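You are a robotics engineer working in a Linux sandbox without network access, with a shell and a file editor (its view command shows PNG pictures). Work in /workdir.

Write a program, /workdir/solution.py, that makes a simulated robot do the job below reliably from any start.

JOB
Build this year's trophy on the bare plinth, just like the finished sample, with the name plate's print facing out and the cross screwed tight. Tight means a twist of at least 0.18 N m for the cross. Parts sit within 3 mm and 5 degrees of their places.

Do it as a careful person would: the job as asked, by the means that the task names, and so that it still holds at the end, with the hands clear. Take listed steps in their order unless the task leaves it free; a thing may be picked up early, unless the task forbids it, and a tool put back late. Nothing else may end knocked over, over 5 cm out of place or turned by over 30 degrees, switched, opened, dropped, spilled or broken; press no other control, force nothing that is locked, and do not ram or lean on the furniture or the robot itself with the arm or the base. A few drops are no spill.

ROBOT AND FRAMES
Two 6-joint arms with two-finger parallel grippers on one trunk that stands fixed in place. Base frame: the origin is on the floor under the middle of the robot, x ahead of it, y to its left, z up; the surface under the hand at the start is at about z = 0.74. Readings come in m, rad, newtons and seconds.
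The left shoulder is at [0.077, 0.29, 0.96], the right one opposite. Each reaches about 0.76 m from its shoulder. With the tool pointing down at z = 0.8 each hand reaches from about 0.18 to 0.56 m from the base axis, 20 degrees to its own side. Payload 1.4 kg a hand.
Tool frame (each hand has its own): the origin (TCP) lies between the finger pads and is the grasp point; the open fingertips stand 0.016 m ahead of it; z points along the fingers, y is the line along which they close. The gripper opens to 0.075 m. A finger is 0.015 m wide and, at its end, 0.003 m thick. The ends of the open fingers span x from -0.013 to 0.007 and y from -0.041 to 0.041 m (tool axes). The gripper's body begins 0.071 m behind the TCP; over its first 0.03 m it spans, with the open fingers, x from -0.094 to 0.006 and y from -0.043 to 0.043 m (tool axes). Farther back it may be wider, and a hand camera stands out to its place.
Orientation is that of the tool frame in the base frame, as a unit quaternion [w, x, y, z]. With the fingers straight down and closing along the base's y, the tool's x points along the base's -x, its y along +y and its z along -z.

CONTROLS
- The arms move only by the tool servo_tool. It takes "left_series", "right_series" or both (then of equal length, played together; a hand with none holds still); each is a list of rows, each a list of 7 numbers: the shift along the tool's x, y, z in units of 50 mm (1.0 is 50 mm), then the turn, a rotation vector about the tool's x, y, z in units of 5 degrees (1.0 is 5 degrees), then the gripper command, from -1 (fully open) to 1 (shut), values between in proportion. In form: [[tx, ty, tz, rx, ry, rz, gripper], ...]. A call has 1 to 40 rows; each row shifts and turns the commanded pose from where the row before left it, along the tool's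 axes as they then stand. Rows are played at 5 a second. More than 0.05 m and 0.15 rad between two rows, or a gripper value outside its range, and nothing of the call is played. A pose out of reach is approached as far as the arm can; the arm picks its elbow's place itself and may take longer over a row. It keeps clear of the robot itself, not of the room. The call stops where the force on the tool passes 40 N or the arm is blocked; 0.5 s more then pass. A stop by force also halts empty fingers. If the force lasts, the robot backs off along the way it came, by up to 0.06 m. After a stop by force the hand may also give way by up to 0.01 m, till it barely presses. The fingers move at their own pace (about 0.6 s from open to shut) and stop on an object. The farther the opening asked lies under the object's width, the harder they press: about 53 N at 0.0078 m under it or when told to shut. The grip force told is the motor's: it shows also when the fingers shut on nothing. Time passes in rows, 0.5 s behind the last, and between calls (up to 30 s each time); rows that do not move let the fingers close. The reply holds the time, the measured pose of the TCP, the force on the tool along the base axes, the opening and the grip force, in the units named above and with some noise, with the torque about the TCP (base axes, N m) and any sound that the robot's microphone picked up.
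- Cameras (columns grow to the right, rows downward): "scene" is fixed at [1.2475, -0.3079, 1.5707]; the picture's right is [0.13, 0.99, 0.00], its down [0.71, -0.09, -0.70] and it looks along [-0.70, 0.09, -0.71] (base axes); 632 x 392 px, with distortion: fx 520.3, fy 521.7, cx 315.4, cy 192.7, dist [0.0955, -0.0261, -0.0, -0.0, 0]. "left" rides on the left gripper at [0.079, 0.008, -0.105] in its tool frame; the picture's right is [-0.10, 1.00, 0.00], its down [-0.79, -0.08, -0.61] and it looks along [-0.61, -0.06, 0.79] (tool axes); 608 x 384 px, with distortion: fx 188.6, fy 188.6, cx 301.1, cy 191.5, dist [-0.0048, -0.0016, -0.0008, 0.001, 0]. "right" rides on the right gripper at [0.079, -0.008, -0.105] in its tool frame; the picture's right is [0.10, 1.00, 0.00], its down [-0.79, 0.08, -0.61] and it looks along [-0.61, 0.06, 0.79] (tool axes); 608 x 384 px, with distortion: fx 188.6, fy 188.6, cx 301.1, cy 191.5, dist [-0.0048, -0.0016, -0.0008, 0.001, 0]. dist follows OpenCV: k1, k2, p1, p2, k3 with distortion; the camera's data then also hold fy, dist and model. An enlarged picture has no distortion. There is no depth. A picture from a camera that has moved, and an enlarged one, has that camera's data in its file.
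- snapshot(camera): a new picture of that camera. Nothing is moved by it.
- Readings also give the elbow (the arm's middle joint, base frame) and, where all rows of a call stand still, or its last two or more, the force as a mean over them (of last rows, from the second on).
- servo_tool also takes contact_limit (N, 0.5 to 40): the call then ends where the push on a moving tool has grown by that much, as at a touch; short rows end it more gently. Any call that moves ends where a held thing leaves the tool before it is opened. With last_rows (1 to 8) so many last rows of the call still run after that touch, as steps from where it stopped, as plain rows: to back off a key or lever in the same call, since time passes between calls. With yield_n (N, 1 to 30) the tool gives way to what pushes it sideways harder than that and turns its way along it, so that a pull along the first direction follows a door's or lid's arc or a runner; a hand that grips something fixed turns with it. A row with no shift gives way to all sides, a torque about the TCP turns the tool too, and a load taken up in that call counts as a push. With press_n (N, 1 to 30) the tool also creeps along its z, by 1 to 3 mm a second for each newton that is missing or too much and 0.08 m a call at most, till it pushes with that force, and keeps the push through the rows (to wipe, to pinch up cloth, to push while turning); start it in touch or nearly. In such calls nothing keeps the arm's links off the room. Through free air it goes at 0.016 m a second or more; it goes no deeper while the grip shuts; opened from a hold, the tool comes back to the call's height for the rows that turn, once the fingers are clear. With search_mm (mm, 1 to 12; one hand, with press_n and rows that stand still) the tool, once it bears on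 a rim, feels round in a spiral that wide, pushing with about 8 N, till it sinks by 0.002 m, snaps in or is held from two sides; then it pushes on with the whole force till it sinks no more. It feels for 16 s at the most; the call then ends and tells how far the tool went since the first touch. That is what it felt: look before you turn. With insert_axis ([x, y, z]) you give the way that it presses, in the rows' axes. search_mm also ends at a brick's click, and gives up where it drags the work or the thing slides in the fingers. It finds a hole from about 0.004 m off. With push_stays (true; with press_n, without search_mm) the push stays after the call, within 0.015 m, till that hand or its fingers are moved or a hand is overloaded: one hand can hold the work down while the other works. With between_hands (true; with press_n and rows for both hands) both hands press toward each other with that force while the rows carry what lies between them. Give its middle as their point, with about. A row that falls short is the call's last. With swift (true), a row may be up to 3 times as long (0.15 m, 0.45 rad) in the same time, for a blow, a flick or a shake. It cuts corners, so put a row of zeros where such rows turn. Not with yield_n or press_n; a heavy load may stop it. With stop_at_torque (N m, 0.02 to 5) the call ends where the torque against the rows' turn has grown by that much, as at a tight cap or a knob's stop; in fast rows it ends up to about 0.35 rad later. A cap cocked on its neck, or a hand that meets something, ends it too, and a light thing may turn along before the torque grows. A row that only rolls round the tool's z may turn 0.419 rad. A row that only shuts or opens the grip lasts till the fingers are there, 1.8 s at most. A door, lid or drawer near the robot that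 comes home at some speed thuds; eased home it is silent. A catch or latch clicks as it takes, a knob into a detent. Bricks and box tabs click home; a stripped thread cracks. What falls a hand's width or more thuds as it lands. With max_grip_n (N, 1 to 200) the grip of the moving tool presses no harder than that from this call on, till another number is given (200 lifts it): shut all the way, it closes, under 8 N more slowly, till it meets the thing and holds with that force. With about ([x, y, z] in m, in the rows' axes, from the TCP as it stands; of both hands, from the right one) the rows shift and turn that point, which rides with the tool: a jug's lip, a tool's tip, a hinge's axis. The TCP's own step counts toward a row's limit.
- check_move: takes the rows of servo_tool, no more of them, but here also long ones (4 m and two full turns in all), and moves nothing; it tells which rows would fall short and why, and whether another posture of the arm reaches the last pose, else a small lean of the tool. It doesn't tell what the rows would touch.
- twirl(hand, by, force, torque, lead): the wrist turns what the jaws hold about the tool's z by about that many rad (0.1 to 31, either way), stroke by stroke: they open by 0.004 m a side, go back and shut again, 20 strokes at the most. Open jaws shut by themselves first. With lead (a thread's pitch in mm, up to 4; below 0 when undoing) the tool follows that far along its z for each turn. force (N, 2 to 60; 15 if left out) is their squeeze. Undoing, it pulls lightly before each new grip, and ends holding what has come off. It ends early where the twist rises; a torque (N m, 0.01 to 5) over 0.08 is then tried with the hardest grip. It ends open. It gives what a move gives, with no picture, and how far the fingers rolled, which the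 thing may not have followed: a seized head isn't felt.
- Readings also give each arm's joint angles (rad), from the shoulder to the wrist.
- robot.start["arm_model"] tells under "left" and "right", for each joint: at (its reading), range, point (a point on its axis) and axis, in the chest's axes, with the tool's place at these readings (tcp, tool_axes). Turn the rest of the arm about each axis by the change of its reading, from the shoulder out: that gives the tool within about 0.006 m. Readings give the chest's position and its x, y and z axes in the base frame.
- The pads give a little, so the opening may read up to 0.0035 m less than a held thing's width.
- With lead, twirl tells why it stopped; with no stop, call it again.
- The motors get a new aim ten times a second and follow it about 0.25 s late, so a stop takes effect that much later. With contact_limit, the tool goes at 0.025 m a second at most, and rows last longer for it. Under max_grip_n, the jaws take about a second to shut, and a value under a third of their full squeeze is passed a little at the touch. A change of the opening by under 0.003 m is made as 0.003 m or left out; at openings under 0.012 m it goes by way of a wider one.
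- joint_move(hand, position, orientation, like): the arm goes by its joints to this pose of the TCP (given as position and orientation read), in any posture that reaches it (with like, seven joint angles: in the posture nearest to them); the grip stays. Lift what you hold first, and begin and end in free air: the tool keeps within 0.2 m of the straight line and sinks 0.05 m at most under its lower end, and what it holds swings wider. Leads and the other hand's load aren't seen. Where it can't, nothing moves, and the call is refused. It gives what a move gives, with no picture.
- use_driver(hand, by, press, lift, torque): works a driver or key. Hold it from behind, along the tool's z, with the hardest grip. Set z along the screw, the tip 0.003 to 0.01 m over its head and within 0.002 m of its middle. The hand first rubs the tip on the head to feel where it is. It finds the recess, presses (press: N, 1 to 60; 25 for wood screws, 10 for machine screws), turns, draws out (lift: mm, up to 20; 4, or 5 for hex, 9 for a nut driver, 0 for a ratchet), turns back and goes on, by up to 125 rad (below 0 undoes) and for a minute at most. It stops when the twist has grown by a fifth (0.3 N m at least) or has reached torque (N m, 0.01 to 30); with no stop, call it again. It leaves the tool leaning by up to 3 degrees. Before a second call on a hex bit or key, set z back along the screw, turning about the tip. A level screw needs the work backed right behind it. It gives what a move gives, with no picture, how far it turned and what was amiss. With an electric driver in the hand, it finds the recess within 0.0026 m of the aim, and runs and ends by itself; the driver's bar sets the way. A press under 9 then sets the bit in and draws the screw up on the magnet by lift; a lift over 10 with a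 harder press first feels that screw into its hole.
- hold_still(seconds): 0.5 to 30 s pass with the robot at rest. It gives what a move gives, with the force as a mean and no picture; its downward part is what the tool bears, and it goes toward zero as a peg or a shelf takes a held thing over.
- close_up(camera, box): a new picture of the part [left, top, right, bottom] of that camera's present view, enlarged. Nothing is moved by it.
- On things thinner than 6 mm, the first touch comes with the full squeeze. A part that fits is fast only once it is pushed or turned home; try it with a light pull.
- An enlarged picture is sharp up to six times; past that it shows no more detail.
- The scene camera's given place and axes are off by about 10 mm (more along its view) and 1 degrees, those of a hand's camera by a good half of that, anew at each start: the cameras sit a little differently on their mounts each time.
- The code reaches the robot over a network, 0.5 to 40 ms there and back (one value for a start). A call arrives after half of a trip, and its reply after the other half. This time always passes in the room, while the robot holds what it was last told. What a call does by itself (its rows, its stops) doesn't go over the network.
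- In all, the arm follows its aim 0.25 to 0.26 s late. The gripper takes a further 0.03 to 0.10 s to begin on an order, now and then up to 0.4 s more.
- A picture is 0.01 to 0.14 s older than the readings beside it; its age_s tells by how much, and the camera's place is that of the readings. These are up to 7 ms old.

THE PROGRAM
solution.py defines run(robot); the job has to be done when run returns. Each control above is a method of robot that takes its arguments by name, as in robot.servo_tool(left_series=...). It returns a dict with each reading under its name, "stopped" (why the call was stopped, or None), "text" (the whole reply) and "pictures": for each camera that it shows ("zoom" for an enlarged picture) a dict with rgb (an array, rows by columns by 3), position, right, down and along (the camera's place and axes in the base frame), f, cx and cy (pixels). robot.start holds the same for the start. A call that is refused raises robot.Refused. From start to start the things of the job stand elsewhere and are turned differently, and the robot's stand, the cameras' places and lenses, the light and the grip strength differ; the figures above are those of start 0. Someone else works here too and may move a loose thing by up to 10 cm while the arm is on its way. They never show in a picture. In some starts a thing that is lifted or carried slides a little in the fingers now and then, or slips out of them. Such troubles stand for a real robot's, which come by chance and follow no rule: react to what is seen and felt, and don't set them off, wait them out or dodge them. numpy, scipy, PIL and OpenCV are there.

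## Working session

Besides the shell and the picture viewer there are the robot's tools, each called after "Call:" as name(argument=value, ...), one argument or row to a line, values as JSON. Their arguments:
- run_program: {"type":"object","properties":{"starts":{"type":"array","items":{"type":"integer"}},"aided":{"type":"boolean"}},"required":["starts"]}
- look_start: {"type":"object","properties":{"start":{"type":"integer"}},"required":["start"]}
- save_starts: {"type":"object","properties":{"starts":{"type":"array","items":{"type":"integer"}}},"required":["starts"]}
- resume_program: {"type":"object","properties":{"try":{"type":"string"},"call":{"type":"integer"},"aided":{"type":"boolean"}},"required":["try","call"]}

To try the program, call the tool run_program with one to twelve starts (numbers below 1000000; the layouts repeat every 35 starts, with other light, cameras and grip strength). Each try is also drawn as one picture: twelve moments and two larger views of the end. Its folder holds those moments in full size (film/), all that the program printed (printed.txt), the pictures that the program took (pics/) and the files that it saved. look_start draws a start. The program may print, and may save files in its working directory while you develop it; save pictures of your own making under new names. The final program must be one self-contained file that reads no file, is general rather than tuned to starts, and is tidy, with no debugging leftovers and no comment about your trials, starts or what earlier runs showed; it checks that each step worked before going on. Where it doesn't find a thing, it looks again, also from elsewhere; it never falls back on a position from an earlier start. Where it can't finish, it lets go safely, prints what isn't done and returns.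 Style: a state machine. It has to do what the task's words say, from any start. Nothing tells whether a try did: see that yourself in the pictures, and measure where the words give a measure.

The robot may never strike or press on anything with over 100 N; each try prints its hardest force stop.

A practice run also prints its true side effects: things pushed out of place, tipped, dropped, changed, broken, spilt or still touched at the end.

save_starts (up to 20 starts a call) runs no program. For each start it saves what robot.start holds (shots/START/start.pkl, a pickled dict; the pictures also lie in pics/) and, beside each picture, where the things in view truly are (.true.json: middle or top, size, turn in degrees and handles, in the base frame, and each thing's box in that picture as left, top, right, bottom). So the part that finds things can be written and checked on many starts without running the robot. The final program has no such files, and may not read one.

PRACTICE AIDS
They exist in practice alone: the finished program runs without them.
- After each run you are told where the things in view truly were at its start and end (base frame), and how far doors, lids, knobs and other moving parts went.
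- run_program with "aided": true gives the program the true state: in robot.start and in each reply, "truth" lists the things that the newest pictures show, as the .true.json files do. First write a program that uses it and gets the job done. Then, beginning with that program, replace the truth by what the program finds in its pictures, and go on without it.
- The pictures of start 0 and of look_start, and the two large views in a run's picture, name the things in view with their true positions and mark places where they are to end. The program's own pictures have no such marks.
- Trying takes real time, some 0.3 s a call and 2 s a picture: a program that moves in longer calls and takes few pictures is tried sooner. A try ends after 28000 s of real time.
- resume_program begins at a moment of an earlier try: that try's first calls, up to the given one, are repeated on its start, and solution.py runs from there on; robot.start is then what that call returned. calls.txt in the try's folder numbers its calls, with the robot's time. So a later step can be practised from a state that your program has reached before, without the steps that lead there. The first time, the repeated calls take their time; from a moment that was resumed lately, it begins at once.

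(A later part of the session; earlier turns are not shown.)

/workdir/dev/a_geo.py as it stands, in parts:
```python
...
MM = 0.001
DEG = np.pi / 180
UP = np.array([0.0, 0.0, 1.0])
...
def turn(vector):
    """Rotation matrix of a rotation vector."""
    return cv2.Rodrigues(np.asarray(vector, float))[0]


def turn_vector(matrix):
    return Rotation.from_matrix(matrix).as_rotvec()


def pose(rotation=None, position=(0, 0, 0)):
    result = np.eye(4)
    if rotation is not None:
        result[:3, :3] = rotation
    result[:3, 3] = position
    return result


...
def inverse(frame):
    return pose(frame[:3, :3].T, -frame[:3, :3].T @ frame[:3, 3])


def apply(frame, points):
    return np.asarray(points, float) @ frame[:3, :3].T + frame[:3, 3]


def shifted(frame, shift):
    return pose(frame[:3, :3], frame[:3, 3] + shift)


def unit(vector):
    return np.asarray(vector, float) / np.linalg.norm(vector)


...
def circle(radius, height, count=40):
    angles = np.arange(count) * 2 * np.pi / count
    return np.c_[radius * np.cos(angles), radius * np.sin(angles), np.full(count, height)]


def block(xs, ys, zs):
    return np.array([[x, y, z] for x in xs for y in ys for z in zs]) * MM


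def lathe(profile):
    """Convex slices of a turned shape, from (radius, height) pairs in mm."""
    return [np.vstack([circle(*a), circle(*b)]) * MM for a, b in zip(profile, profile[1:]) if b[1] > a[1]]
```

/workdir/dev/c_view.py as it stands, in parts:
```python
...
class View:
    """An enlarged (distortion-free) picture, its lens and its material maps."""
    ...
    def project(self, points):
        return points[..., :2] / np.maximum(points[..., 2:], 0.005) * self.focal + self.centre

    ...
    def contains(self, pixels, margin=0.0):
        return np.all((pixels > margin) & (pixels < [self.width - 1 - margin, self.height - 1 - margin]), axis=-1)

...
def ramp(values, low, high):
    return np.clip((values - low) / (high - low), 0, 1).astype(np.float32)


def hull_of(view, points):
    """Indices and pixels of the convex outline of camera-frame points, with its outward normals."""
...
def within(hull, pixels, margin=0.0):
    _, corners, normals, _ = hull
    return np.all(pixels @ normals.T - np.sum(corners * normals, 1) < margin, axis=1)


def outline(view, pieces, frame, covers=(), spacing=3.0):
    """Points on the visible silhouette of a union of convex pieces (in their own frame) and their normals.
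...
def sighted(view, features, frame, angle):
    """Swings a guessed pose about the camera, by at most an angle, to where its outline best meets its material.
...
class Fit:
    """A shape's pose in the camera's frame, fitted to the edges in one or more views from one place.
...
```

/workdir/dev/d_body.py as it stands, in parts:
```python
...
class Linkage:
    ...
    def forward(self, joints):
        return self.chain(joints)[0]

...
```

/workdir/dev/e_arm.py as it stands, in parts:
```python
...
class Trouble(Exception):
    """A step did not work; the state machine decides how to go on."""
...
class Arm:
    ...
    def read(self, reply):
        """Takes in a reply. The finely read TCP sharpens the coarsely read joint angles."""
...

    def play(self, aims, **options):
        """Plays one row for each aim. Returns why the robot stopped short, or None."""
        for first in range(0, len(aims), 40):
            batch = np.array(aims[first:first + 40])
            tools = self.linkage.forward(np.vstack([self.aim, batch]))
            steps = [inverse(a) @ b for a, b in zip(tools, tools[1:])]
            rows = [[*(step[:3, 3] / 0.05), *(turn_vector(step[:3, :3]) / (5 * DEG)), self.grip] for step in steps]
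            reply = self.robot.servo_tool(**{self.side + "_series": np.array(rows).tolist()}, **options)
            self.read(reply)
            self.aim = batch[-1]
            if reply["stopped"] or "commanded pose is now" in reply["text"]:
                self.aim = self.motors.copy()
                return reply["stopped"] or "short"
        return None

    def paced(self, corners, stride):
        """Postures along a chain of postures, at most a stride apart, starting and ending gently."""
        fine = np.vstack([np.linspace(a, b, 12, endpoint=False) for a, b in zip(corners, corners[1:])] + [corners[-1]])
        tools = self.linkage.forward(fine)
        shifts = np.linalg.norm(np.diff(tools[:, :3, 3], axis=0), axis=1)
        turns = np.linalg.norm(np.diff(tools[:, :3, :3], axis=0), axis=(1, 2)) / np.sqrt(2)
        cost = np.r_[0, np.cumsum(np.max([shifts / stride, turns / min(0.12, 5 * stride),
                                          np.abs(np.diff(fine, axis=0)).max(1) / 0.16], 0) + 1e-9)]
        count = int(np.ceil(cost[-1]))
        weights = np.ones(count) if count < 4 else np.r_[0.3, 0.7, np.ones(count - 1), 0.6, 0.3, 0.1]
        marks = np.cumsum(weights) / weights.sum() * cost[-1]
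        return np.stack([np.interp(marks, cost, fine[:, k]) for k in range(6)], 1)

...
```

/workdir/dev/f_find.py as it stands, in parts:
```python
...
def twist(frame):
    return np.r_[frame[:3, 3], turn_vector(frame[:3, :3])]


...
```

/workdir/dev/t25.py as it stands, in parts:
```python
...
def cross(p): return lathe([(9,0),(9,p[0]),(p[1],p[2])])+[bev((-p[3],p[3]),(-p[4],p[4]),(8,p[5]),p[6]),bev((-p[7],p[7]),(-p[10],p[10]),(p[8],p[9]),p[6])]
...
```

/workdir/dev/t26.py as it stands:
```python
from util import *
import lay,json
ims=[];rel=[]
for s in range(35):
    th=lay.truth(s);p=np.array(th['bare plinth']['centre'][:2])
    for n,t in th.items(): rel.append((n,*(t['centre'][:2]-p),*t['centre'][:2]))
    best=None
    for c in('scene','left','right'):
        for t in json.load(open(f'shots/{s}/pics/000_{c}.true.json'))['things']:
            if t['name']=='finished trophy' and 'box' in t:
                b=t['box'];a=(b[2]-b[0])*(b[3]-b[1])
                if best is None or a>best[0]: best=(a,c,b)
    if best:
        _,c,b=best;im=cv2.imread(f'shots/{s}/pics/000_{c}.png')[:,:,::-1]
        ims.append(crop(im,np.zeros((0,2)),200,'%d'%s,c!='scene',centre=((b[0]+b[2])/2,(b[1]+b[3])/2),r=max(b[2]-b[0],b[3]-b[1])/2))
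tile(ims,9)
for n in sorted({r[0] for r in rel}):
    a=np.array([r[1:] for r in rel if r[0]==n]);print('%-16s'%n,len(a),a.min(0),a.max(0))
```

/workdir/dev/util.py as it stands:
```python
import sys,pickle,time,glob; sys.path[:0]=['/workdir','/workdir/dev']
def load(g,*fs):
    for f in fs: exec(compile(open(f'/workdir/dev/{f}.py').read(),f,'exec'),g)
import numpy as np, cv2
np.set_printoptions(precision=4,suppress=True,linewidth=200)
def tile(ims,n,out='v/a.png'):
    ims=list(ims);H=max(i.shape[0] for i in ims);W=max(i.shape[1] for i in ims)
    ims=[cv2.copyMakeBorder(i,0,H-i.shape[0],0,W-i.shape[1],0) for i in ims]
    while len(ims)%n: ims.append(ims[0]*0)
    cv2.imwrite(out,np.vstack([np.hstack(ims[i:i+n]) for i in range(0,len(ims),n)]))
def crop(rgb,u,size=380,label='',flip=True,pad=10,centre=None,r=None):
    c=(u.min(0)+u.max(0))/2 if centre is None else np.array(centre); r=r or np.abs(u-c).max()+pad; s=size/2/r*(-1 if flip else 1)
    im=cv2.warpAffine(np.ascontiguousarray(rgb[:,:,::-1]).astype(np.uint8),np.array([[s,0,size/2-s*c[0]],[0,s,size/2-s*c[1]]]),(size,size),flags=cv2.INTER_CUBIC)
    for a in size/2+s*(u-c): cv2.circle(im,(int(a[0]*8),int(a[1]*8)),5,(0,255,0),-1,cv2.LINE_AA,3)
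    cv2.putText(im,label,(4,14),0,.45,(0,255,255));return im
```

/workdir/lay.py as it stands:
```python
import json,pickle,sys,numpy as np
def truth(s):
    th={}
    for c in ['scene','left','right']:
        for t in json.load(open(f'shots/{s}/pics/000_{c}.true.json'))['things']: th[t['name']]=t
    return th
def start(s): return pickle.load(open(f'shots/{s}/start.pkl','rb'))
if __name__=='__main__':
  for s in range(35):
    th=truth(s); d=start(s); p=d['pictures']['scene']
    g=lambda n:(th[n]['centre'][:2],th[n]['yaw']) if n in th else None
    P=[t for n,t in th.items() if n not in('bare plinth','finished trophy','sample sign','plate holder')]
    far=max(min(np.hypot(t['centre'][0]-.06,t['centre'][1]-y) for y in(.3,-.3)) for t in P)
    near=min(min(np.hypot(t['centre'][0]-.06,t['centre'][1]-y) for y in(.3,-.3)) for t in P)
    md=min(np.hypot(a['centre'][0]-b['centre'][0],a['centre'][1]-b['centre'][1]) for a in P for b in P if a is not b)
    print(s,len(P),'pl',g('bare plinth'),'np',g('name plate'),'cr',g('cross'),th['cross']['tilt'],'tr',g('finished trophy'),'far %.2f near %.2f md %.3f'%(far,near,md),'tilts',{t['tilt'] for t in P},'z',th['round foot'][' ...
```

View /workdir/v/a.png

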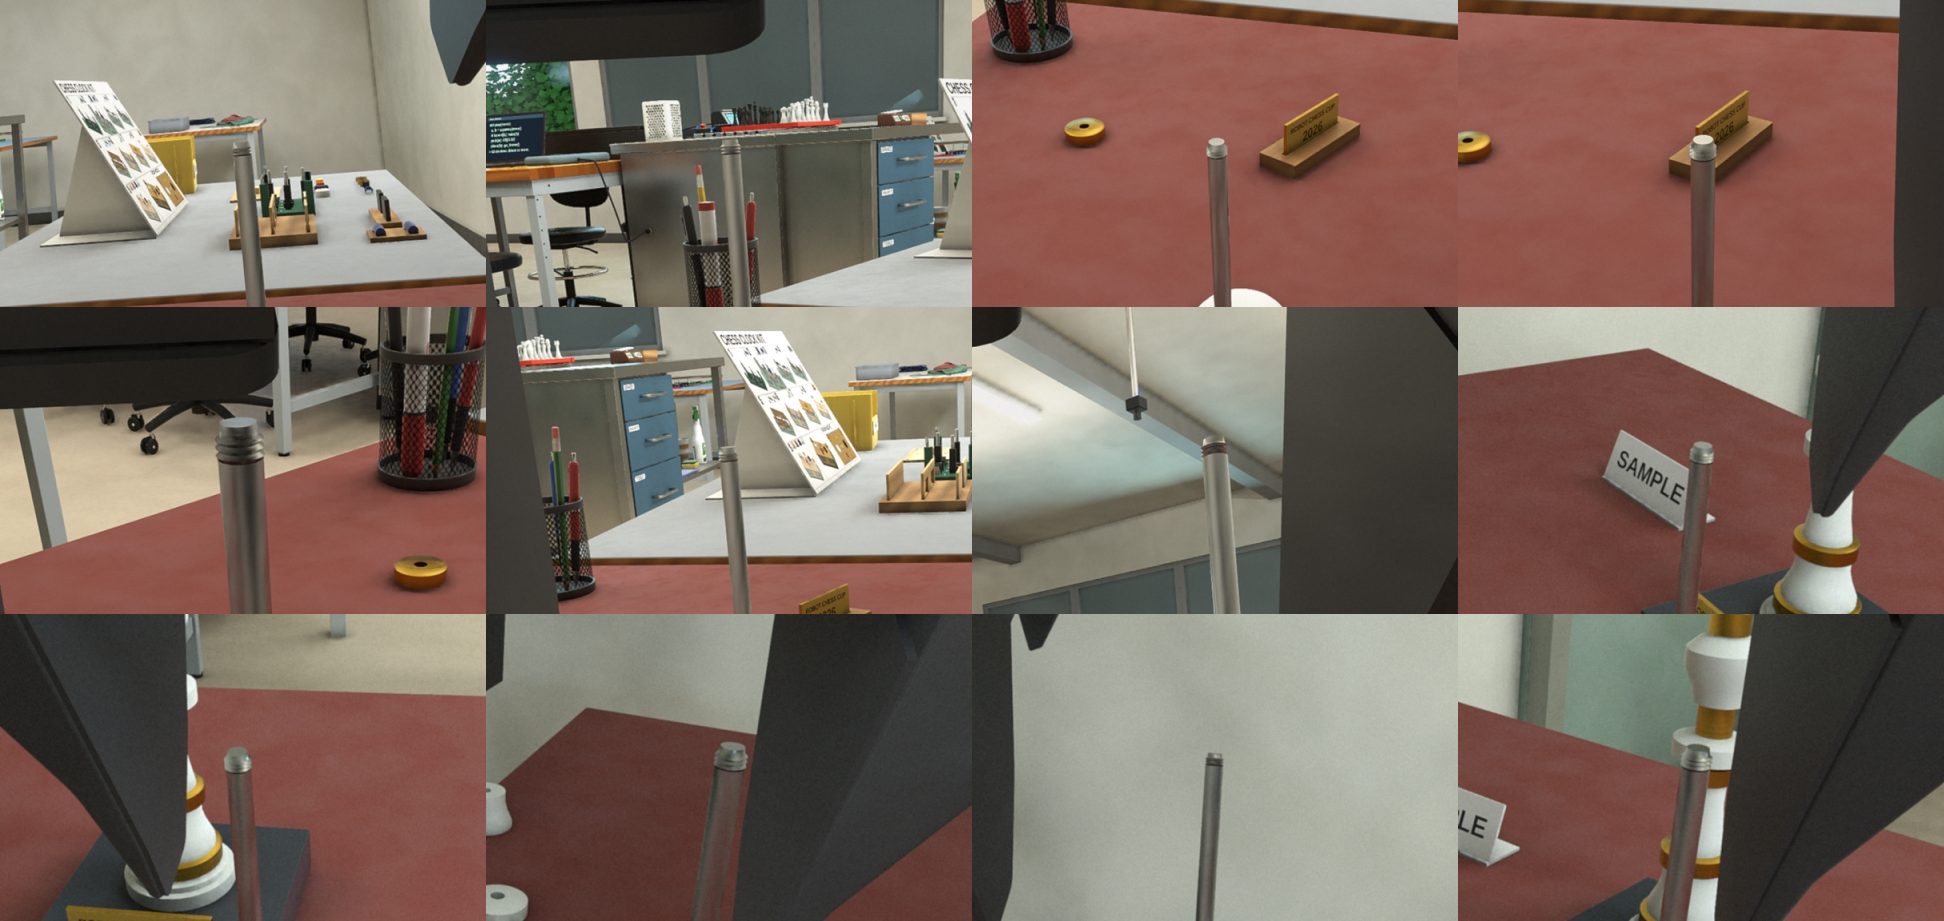

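View /workdir/v/b.png

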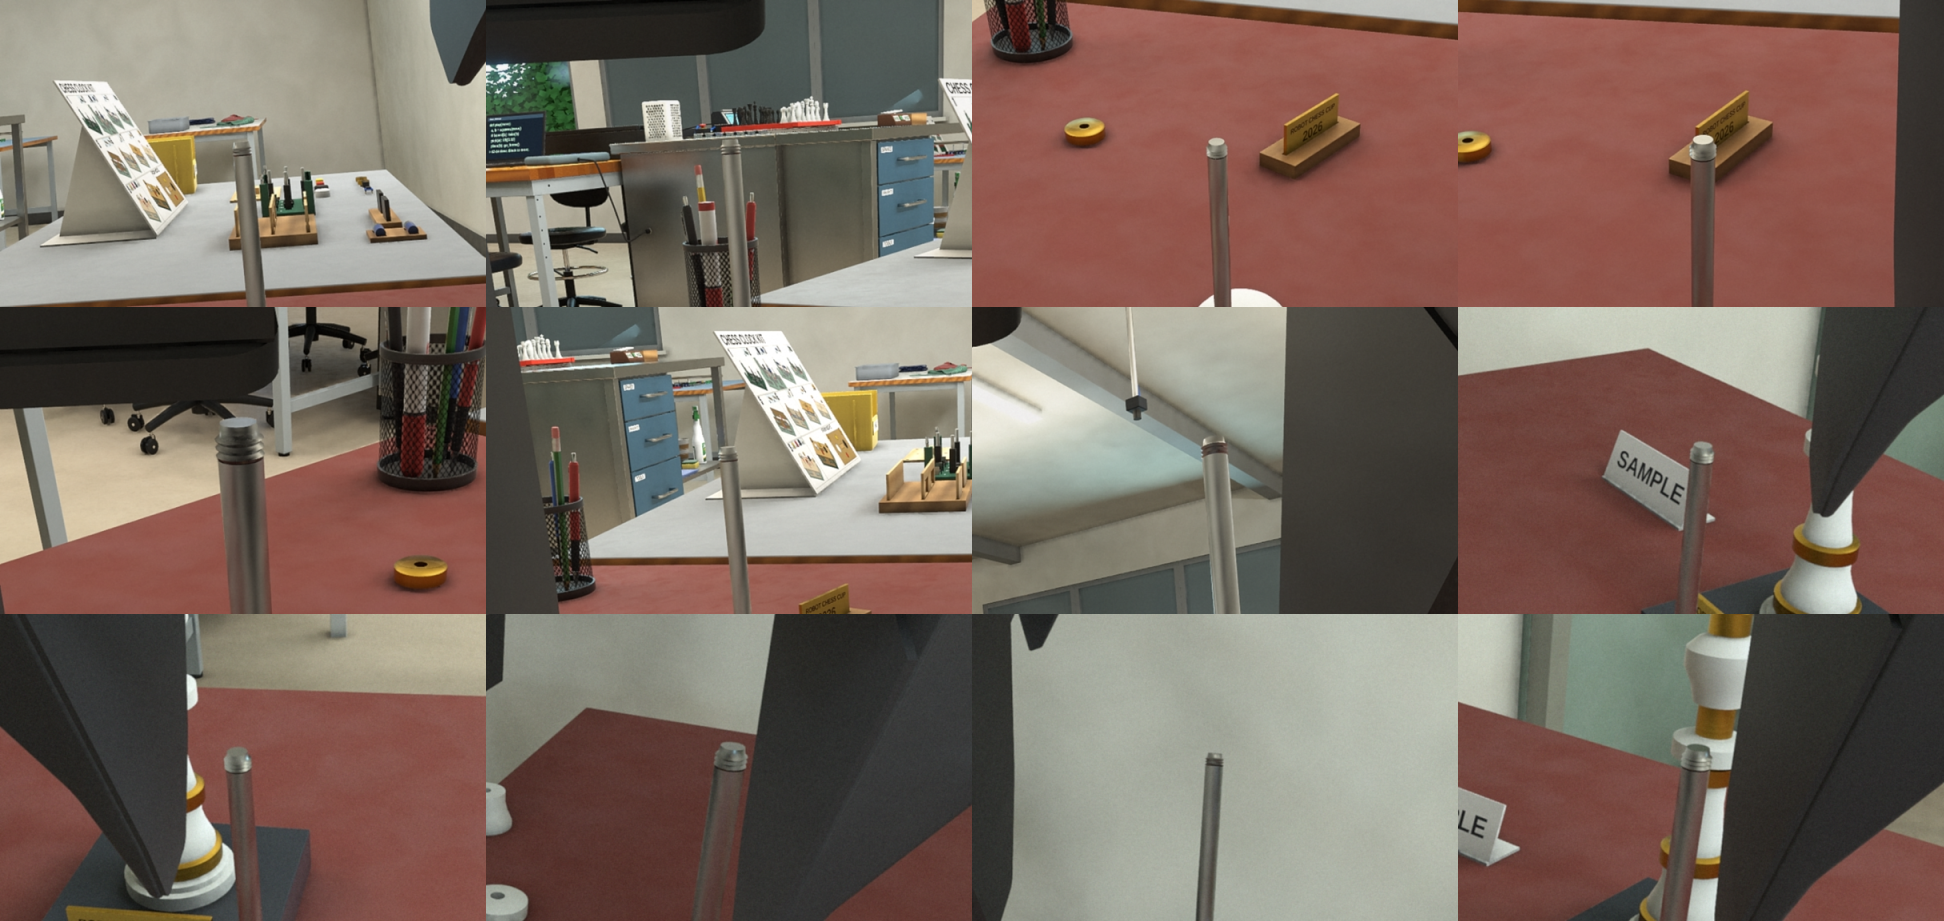

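```bash
cd /workdir; sed -i "s/th=lay.truth(s);p=np.array(th\['bare plinth'\]\['centre'\]\[:2\])/th=lay.truth(s);p=np.array(th['bare plinth']['centre'][:2]) if 'bare plinth' in th else np.full(2,np.nan)/; s/a.min(0),a.max(0)/np.nanmin(a,0),np.nanmax(a,0)/" dev/t26.py; python3 dev/t26.py
```

```text
bare plinth      33 [ 0.    0.    0.37 -0.11] [0.   0.   0.52 0.09]
collar           35 [-0.169 -0.154  0.251 -0.164] [0.174 0.331 0.644 0.371]
cone             35 [-0.198 -0.067  0.222 -0.002] [0.192 0.404 0.637 0.424]
cross            35 [-0.18  -0.367  0.25  -0.466] [0.199 0.152 0.619 0.177]
crown            35 [-0.178 -0.158  0.195 -0.268] [0.157 0.41  0.643 0.4  ]
finished trophy  11 [ 0.156  0.04   0.576 -0.07 ] [0.306 0.125 0.721 0.215]
large ring       35 [-0.151 -0.227  0.239 -0.337] [0.163 0.389 0.664 0.479]
medium ring      35 [-0.188 -0.425  0.182 -0.408] [0.26  0.189 0.68  0.279]
name plate       35 [-0.036 -0.363  0.348 -0.466] [ 0.205 -0.171  0.703 -0.113]
neck             35 [-0.208 -0.388  0.255 -0.448] [0.28  0.184 0.718 0.146]
plate holder     28 [-0.036 -0.363  0.348 -0.442] [ 0.205 -0.171  0.625 -0.113]
round foot       35 [-0.166 -0.42   0.254 -0.47 ] [0.259 0.119 0.679 0.109]
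sample sign      12 [0.232 0.29  0.603 0.23 ] [0.233 0.29  0.703 0.38 ]
small ring       35 [-0.198  0.009  0.215 -0.052] [0.15  0.355 0.575 0.328]
stem             35 [-0.183 -0.428  0.212 -0.538] [0.218 0.125 0.738 0.134]
```

View /workdir/v/a.png

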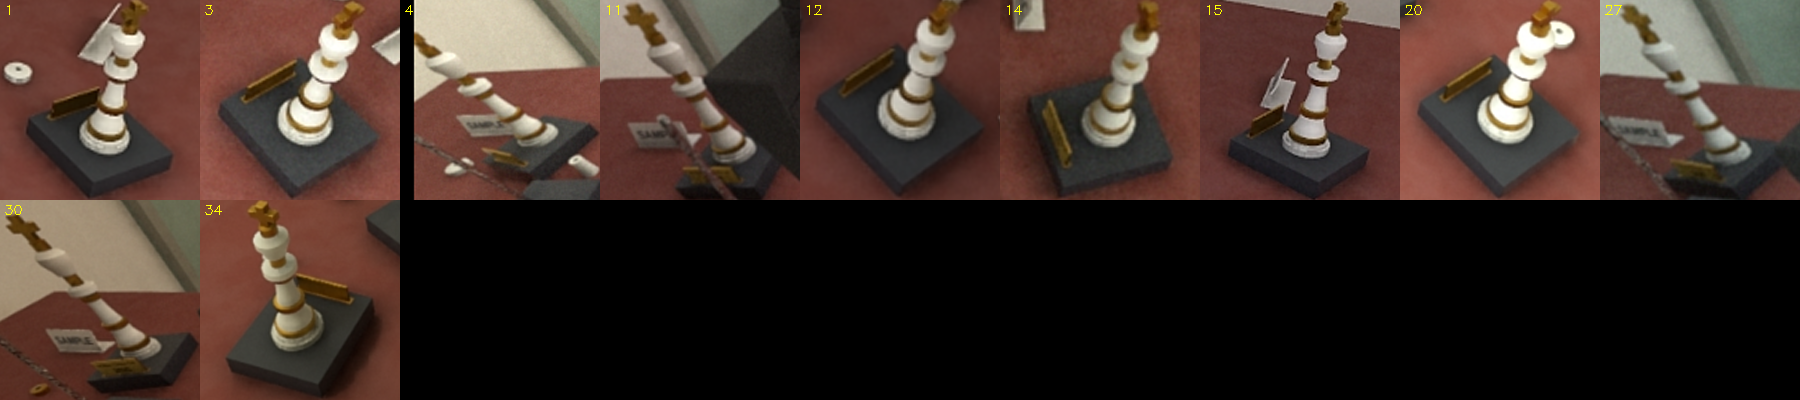

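```bash
cd /workdir; cat > dev/b_shapes.py <<'E'

# ---------------------------------------------------------------- the things, in mm

class Shape:
    """A thing's convex pieces in its own frame, with z along its upright axis and the origin at its foot."""

    def __init__(self, pieces, material, details=()):
        self.pieces, self.material, self.details = pieces, material, list(details)
        self.points = np.vstack(pieces)
        low, high = self.points.min(0), self.points.max(0)
        self.corners = block(*np.c_[low, high] / MM)
        self.middle, self.radius, self.height = (low + high) / 2, high[0], high[2]


class TurnedPart(Shape):
    """A part with a hole for the rod. It is pinched from a height upward, where its side is straight."""

    def __init__(self, material, pinch, profile):
        super().__init__(lathe(profile), material, [circle(4.3, profile[-1][1]) * MM])
        self.pinch = pinch * MM
        self.width = 2 * max(radius for radius, height in profile if height >= pinch) * MM


def ring(radius):
    return TurnedPart("brass", 2.5, [(radius - 1.5, 0), (radius, 1), (radius, 9), (radius - 1.5, 10)])


def bevelled(xs, ys, zs, by=0.45):
    inner = [(low + by, high - by) for low, high in (xs, ys, zs)]
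    return np.vstack([block(xs, inner[1], inner[2]), block(inner[0], ys, inner[2]), block(inner[0], inner[1], zs)])


STACK = {
    "round foot": TurnedPart("white", 2.5, [(27.5, 0), (29, 1), (29, 9), (25.5, 9), (25.5, 13), (24, 14)]),
    "large ring": ring(23),
    "cone": TurnedPart("white", 18, [(20, 0), (20, 3), (18.3, 7), (16.55, 11), (15.4, 15), (14.5, 19), (14.5, 26)]),
    "medium ring": ring(17),
    "stem": TurnedPart("white", 23, [(13, 0), (12.55, 3), (11.4, 9), (10.5, 15), (9.85, 21), (9.5, 27), (9.55, 34)]),
    "small ring": ring(12),
    "collar": TurnedPart("white", 3, [(15, 0), (18, 2), (18, 10), (10, 13)]),
    "neck": TurnedPart("brass", 5, [(8.5, 0), (8.5, 15)]),
    "crown": TurnedPart("white", 13, [(11.55, 0), (12.55, 4), (14, 9), (17.5, 16), (17.5, 24), (14.5, 27), (8, 31)]),
}
CROSS = Shape(lathe([(9, 0), (9, 10), (6.8, 11.5)]) + [bevelled((-4.85, 4.85), (-4.9, 4.9), (9, 39.85)),
                                                        bevelled((-14.85, 14.85), (-4.85, 4.85), (21.1, 30.85))], "brass")
PLATE = Shape([bevelled((-1.5, 1.5), (-35, 35), (0, 34), 0.2)], "brass")        # its print faces along -x
HOLDER = Shape([block((-18, 18), (-45, 45), (0, 12))], "brass")
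SHAPES = {**STACK, "cross": CROSS, "name plate": PLATE, "holder": HOLDER}

# The plinth's frame: origin on its top face at the rod, x away from the slot.
PLINTH_HEIGHT, ROD_LENGTH, ROD_RADIUS, SLOT_X = 30 * MM, 169 * MM, 3.77 * MM, -60.17 * MM
PLINTH_BLOCK = [block((-73, 57), (-60, 60), (-29, 0))]
PLINTH_FACE = [np.vstack([block((-72.4, 56.4), (-59.4, 59.4), (0,)), block((-73, 57), (-60, 60), (-0.43,))])]
SLOT_RIM = [block((-64.77, -55.56), (-38.17, 38.17), (0, 0.01))]
SLOT = [block((-62.29, -58.05), (-35.9, 35.9), (0, 0.01))]
ROD = lathe([(3.77, 0), (3.77, 163)])
ROD_TIP = lathe([(3.86, 163), (3.86, 166.5), (3.1, 168.9)])

FINGER_SECTIONS = [(16, -4.1, 2.8), (1.8, -16.8, 5.25), (-11.3, -24.6, 7.55), (-35, -38.3, 17.3), (-71, -60, 30)]


def fingers(opening):
    """Convex pieces of both fingers in the tool's frame, from sections of (z, least x, thickness)."""
    half = opening / MM / 2
    return [np.vstack([block((low, 7), (side * half, side * (half + thick)), (z,)) for z, low, thick in pair])
            for pair in zip(FINGER_SECTIONS, FINGER_SECTIONS[1:]) for side in (-1, 1)]

E
python3 - <<'E'
s=open('dev/e_arm.py').read()
old=s[s.index("    def play(self"):s.index("    def paced")]
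new='''    def play(self, aims, **options):
        """Plays one row for each aim, more for a long step. Returns why the robot stopped short, or None."""
        chain = [self.aim]
        for aim in aims:
            step = inverse(self.linkage.forward(chain[-1])) @ self.linkage.forward(aim)
            count = 1 + int(max(np.linalg.norm(step[:3, 3]) / 0.047, np.linalg.norm(turn_vector(step[:3, :3])) / 0.143))
            chain += list(np.linspace(chain[-1], aim, count + 1)[1:])
        for first in range(0, len(chain) - 1, 40):
            tools = self.linkage.forward(chain[first:first + 41])
            steps = [inverse(a) @ b for a, b in zip(tools, tools[1:])]
            rows = [[*(step[:3, 3] / 0.05), *(turn_vector(step[:3, :3]) / (5 * DEG)), self.grip] for step in steps]
            reply = self.robot.servo_tool(**{self.side + "_series": np.array(rows).tolist()}, **options)
            self.read(reply)
            self.aim = chain[first + len(rows)]
            if reply["stopped"] or "commanded pose is now" in reply["text"]:
                self.aim = self.motors.copy()
                return reply["stopped"] or "short"
        return None

'''
s=s.replace(old,new)
open('dev/e_arm.py','w').write(s)
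E
grep -n "PROFILES" dev/[c-g]*.py; cat runs/015_start4/calls.txt | head -12; tail -3 runs/015_start4/calls.txt; tail -30 runs/015_start4/printed.txt
```

```text
dev/e4.py:9:        elif n in PROFILES: O.append(prism(x,y,t['foot_top_z'][1],radius=s[0]/2))
dev/e9.py:14:                if not(n in PROFILES or n in('cross','name plate')) or c[1]*b[1]<0: continue
dev/e9.py:19:                for e in (.15,.5,.95)+((.3,.7,1.3) if n not in PROFILES else ()):
1 2.4 s servo_tool
2 3.1 s servo_tool
3 5.5 s servo_tool
4 6.2 s servo_tool
5 7.0 s servo_tool
6 7.8 s servo_tool
7 7.9 s close_up
8 8.8 s servo_tool
9 9.5 s servo_tool
10 9.6 s close_up
11 11.8 s servo_tool
12 12.6 s servo_tool
91 142.0 s servo_tool
92 142.7 s servo_tool
93 142.8 s close_up
right 0.93 [  8.2   5.4   3.1 -32.9 -40.7  57.6]
right 0.91 [  7.5  -6.   -2.6 -12.8 -34.1 -10.9]
right 0.92 [ 1.5 -0.3  2.7  0.6 -7.9  2.2]
right 0.96 [ 2.7  6.5  3.3 -7.9  1.1 -8.6]
right 0.90 [ 0.4 -0.  -1.5 -2.1  0.1 -6.4]
right 0.92 [ 1.   3.6  0.8  6.3 -3.7 -6.6]
right 0.92 [-2.   0.4 -2.1 -0.3 -0.4 -5.2]
right 0.93 [ 1.1  2.9 -0.9 10.1  4.7 -3. ]
[ -9.9   2.5  -6.2  23.    5.8  16.2  -0.2   0.    0.2   1.6   3.1   2.7 -18.8  11.3  -6.7  29.4 -28.5  68.2  -0.    0.    0.1   2.3   7.7   1.1 426.8  92.4 770.1   3.7] [1.3 4.9 5.7 4.4 6.9 4.9 5.3 7.2 4.6 5.7 2.9 2.7 4.1 3.3 5.6 4.  5.7]
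[0.42, 0.09, 0.84] [0.4268 0.0924 0.7701]
Traceback (most recent call last):
  File "solution.py", line 919, in run
    A.go(Q[np.argmin(np.abs(el-e)+np.linalg.norm(d,axis=1))],O);TAG[0]=n;A.look(P,1.3)
    ~~~~^^^^^^^^^^^^^^^^^^^^^^^^^^^^^^^^^^^^^^^^^^^^^^^^^^^^^^^
  File "solution.py", line 659, in go
    stopped = self.move(self.route(goal, obstacles))
  File "solution.py", line 565, in move
    stopped = self.play(aims, **options)
  File "solution.py", line 532, in play
    reply = self.robot.servo_tool(**{self.side + "_series": np.array(rows).tolist()}, **options)
Refused: row 10 steps farther than a row can; nothing moved
```

```bash
cd /workdir; cat >> dev/f_find.py <<'E'


def fit_thing(view, shape, guess, shift, tilt, covers=()):
    """A thing's pose in the camera's frame, from a guess that may be off by a shift and a tilt."""
    spread = [shift] * 3 + [tilt] * 3
    middle = apply(guess, shape.middle)
    _, swung = sighted(view, [(shape.pieces, shape.material)], guess, 1.5 * shift / np.linalg.norm(middle))
    found = shifted(guess, apply(swung, shape.middle) - middle)
    outer = [(view, shape.pieces, shape.material, covers)]
    features = outer + [(view, [detail], None, covers) for detail in shape.details
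                        if -unit(middle) @ guess[:3, 2] > 0.15]
    starts = [guess, found, Fit(outer, found, spread, (16, 8)).frame]
    return max((Fit(features, start, spread, (-7, -5, -3, -2)) for start in starts), key=lambda fit: fit.support)


def fit_rod(view, frame, lowest, reach, covers=()):
    """Moves a guess of the plinth's pose sideways until the bare part of its rod meets two straight edges."""
    step, axis, tip = 0.1 * MM, frame[:3, 2], apply(frame, ROD_LENGTH * UP)
    side = unit(np.cross(axis, tip))
    depths = np.arange(3 * MM, ROD_LENGTH - lowest, 0.25 * MM)
    middles = view.project(tip - depths[:, None] * axis)
    visible = view.contains(middles, 3)
    for cover in covers:
        visible &= ~within(hull_of(view, cover), middles)
    depths = depths[visible]
    if len(depths) < 8:
        raise Trouble("the rod is hidden")
    width, count = round(2 * ROD_RADIUS / step), int((reach + ROD_RADIUS) / step) + 8
    best = (-1.0, None)
    for slant in np.arange(-0.03, 0.0301, max(0.002, 0.2 * MM / np.ptp(depths))):
        offsets = np.arange(-count, count + 1) * step + slant * (depths[:, None] - depths.mean())
        at = view.project(tip - depths[:, None, None] * axis + offsets[..., None] * side).astype(np.float32)
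        strip = cv2.blur(cv2.remap(view.rgb, at[..., 0], at[..., 1], cv2.INTER_LINEAR, None, cv2.BORDER_REPLICATE), (1, 21))
        steep = np.linalg.norm(strip[:, 2:] - strip[:, :-2], axis=2)
        edges = cv2.dilate(ramp(steep - cv2.blur(steep, (15, 1)), 0.5, 5), np.ones((1, 3)))
        scores = np.sqrt(edges[:, width:] * edges[:, :-width]).mean(0)
        if scores.max() > best[0]:
            best = scores.max(), slant, (np.argmax(scores) + 1 + width / 2 - count) * step
    score, slant, offset = best
    pivot, lean = tip - depths.mean() * axis, turn(slant * np.cross(side, axis))
    guess = pose(lean, pivot - lean @ pivot + offset * side) @ frame
    bare = np.vstack([circle(ROD_RADIUS, ROD_LENGTH - depth) for depth in depths[[0, -1]]])
    fit = Fit([(view, [bare], None, covers)], guess, [0.003] * 3 + [0.01] * 3, (-3, -2))
    fit.score = score
    return fit
E
cat > dev/t27.py <<'E'
from util import *
load(globals(),'a_geo','b_shapes','c_view','d_body','e_arm','f_find')
ims=[]
for r in sorted(glob.glob('runs/015*')):
    S,T,st,W,cal=pickle.load(open(r+'/shots.pkl','rb'))
    for s in S:
        if s['tag'][0]!='tip': continue
        v=View(s['pic']);G=inverse(s['camera'])@W;t=time.time()
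        f=fit_rod(v,G,0,.012)
        P,N=outline(v,ROD,f.frame,spacing=8);d=twist(inverse(G)@f.frame)
        im=crop(v.rgb,v.project(apply(f.frame,P)),280,'%.2f %.2f'%(f.score,f.support),centre=(304,192),r=192);ims.append(im)
print(time.time()-t);tile(ims,7)
E
python3 dev/t27.py
```

```text
0.18151187896728516
```

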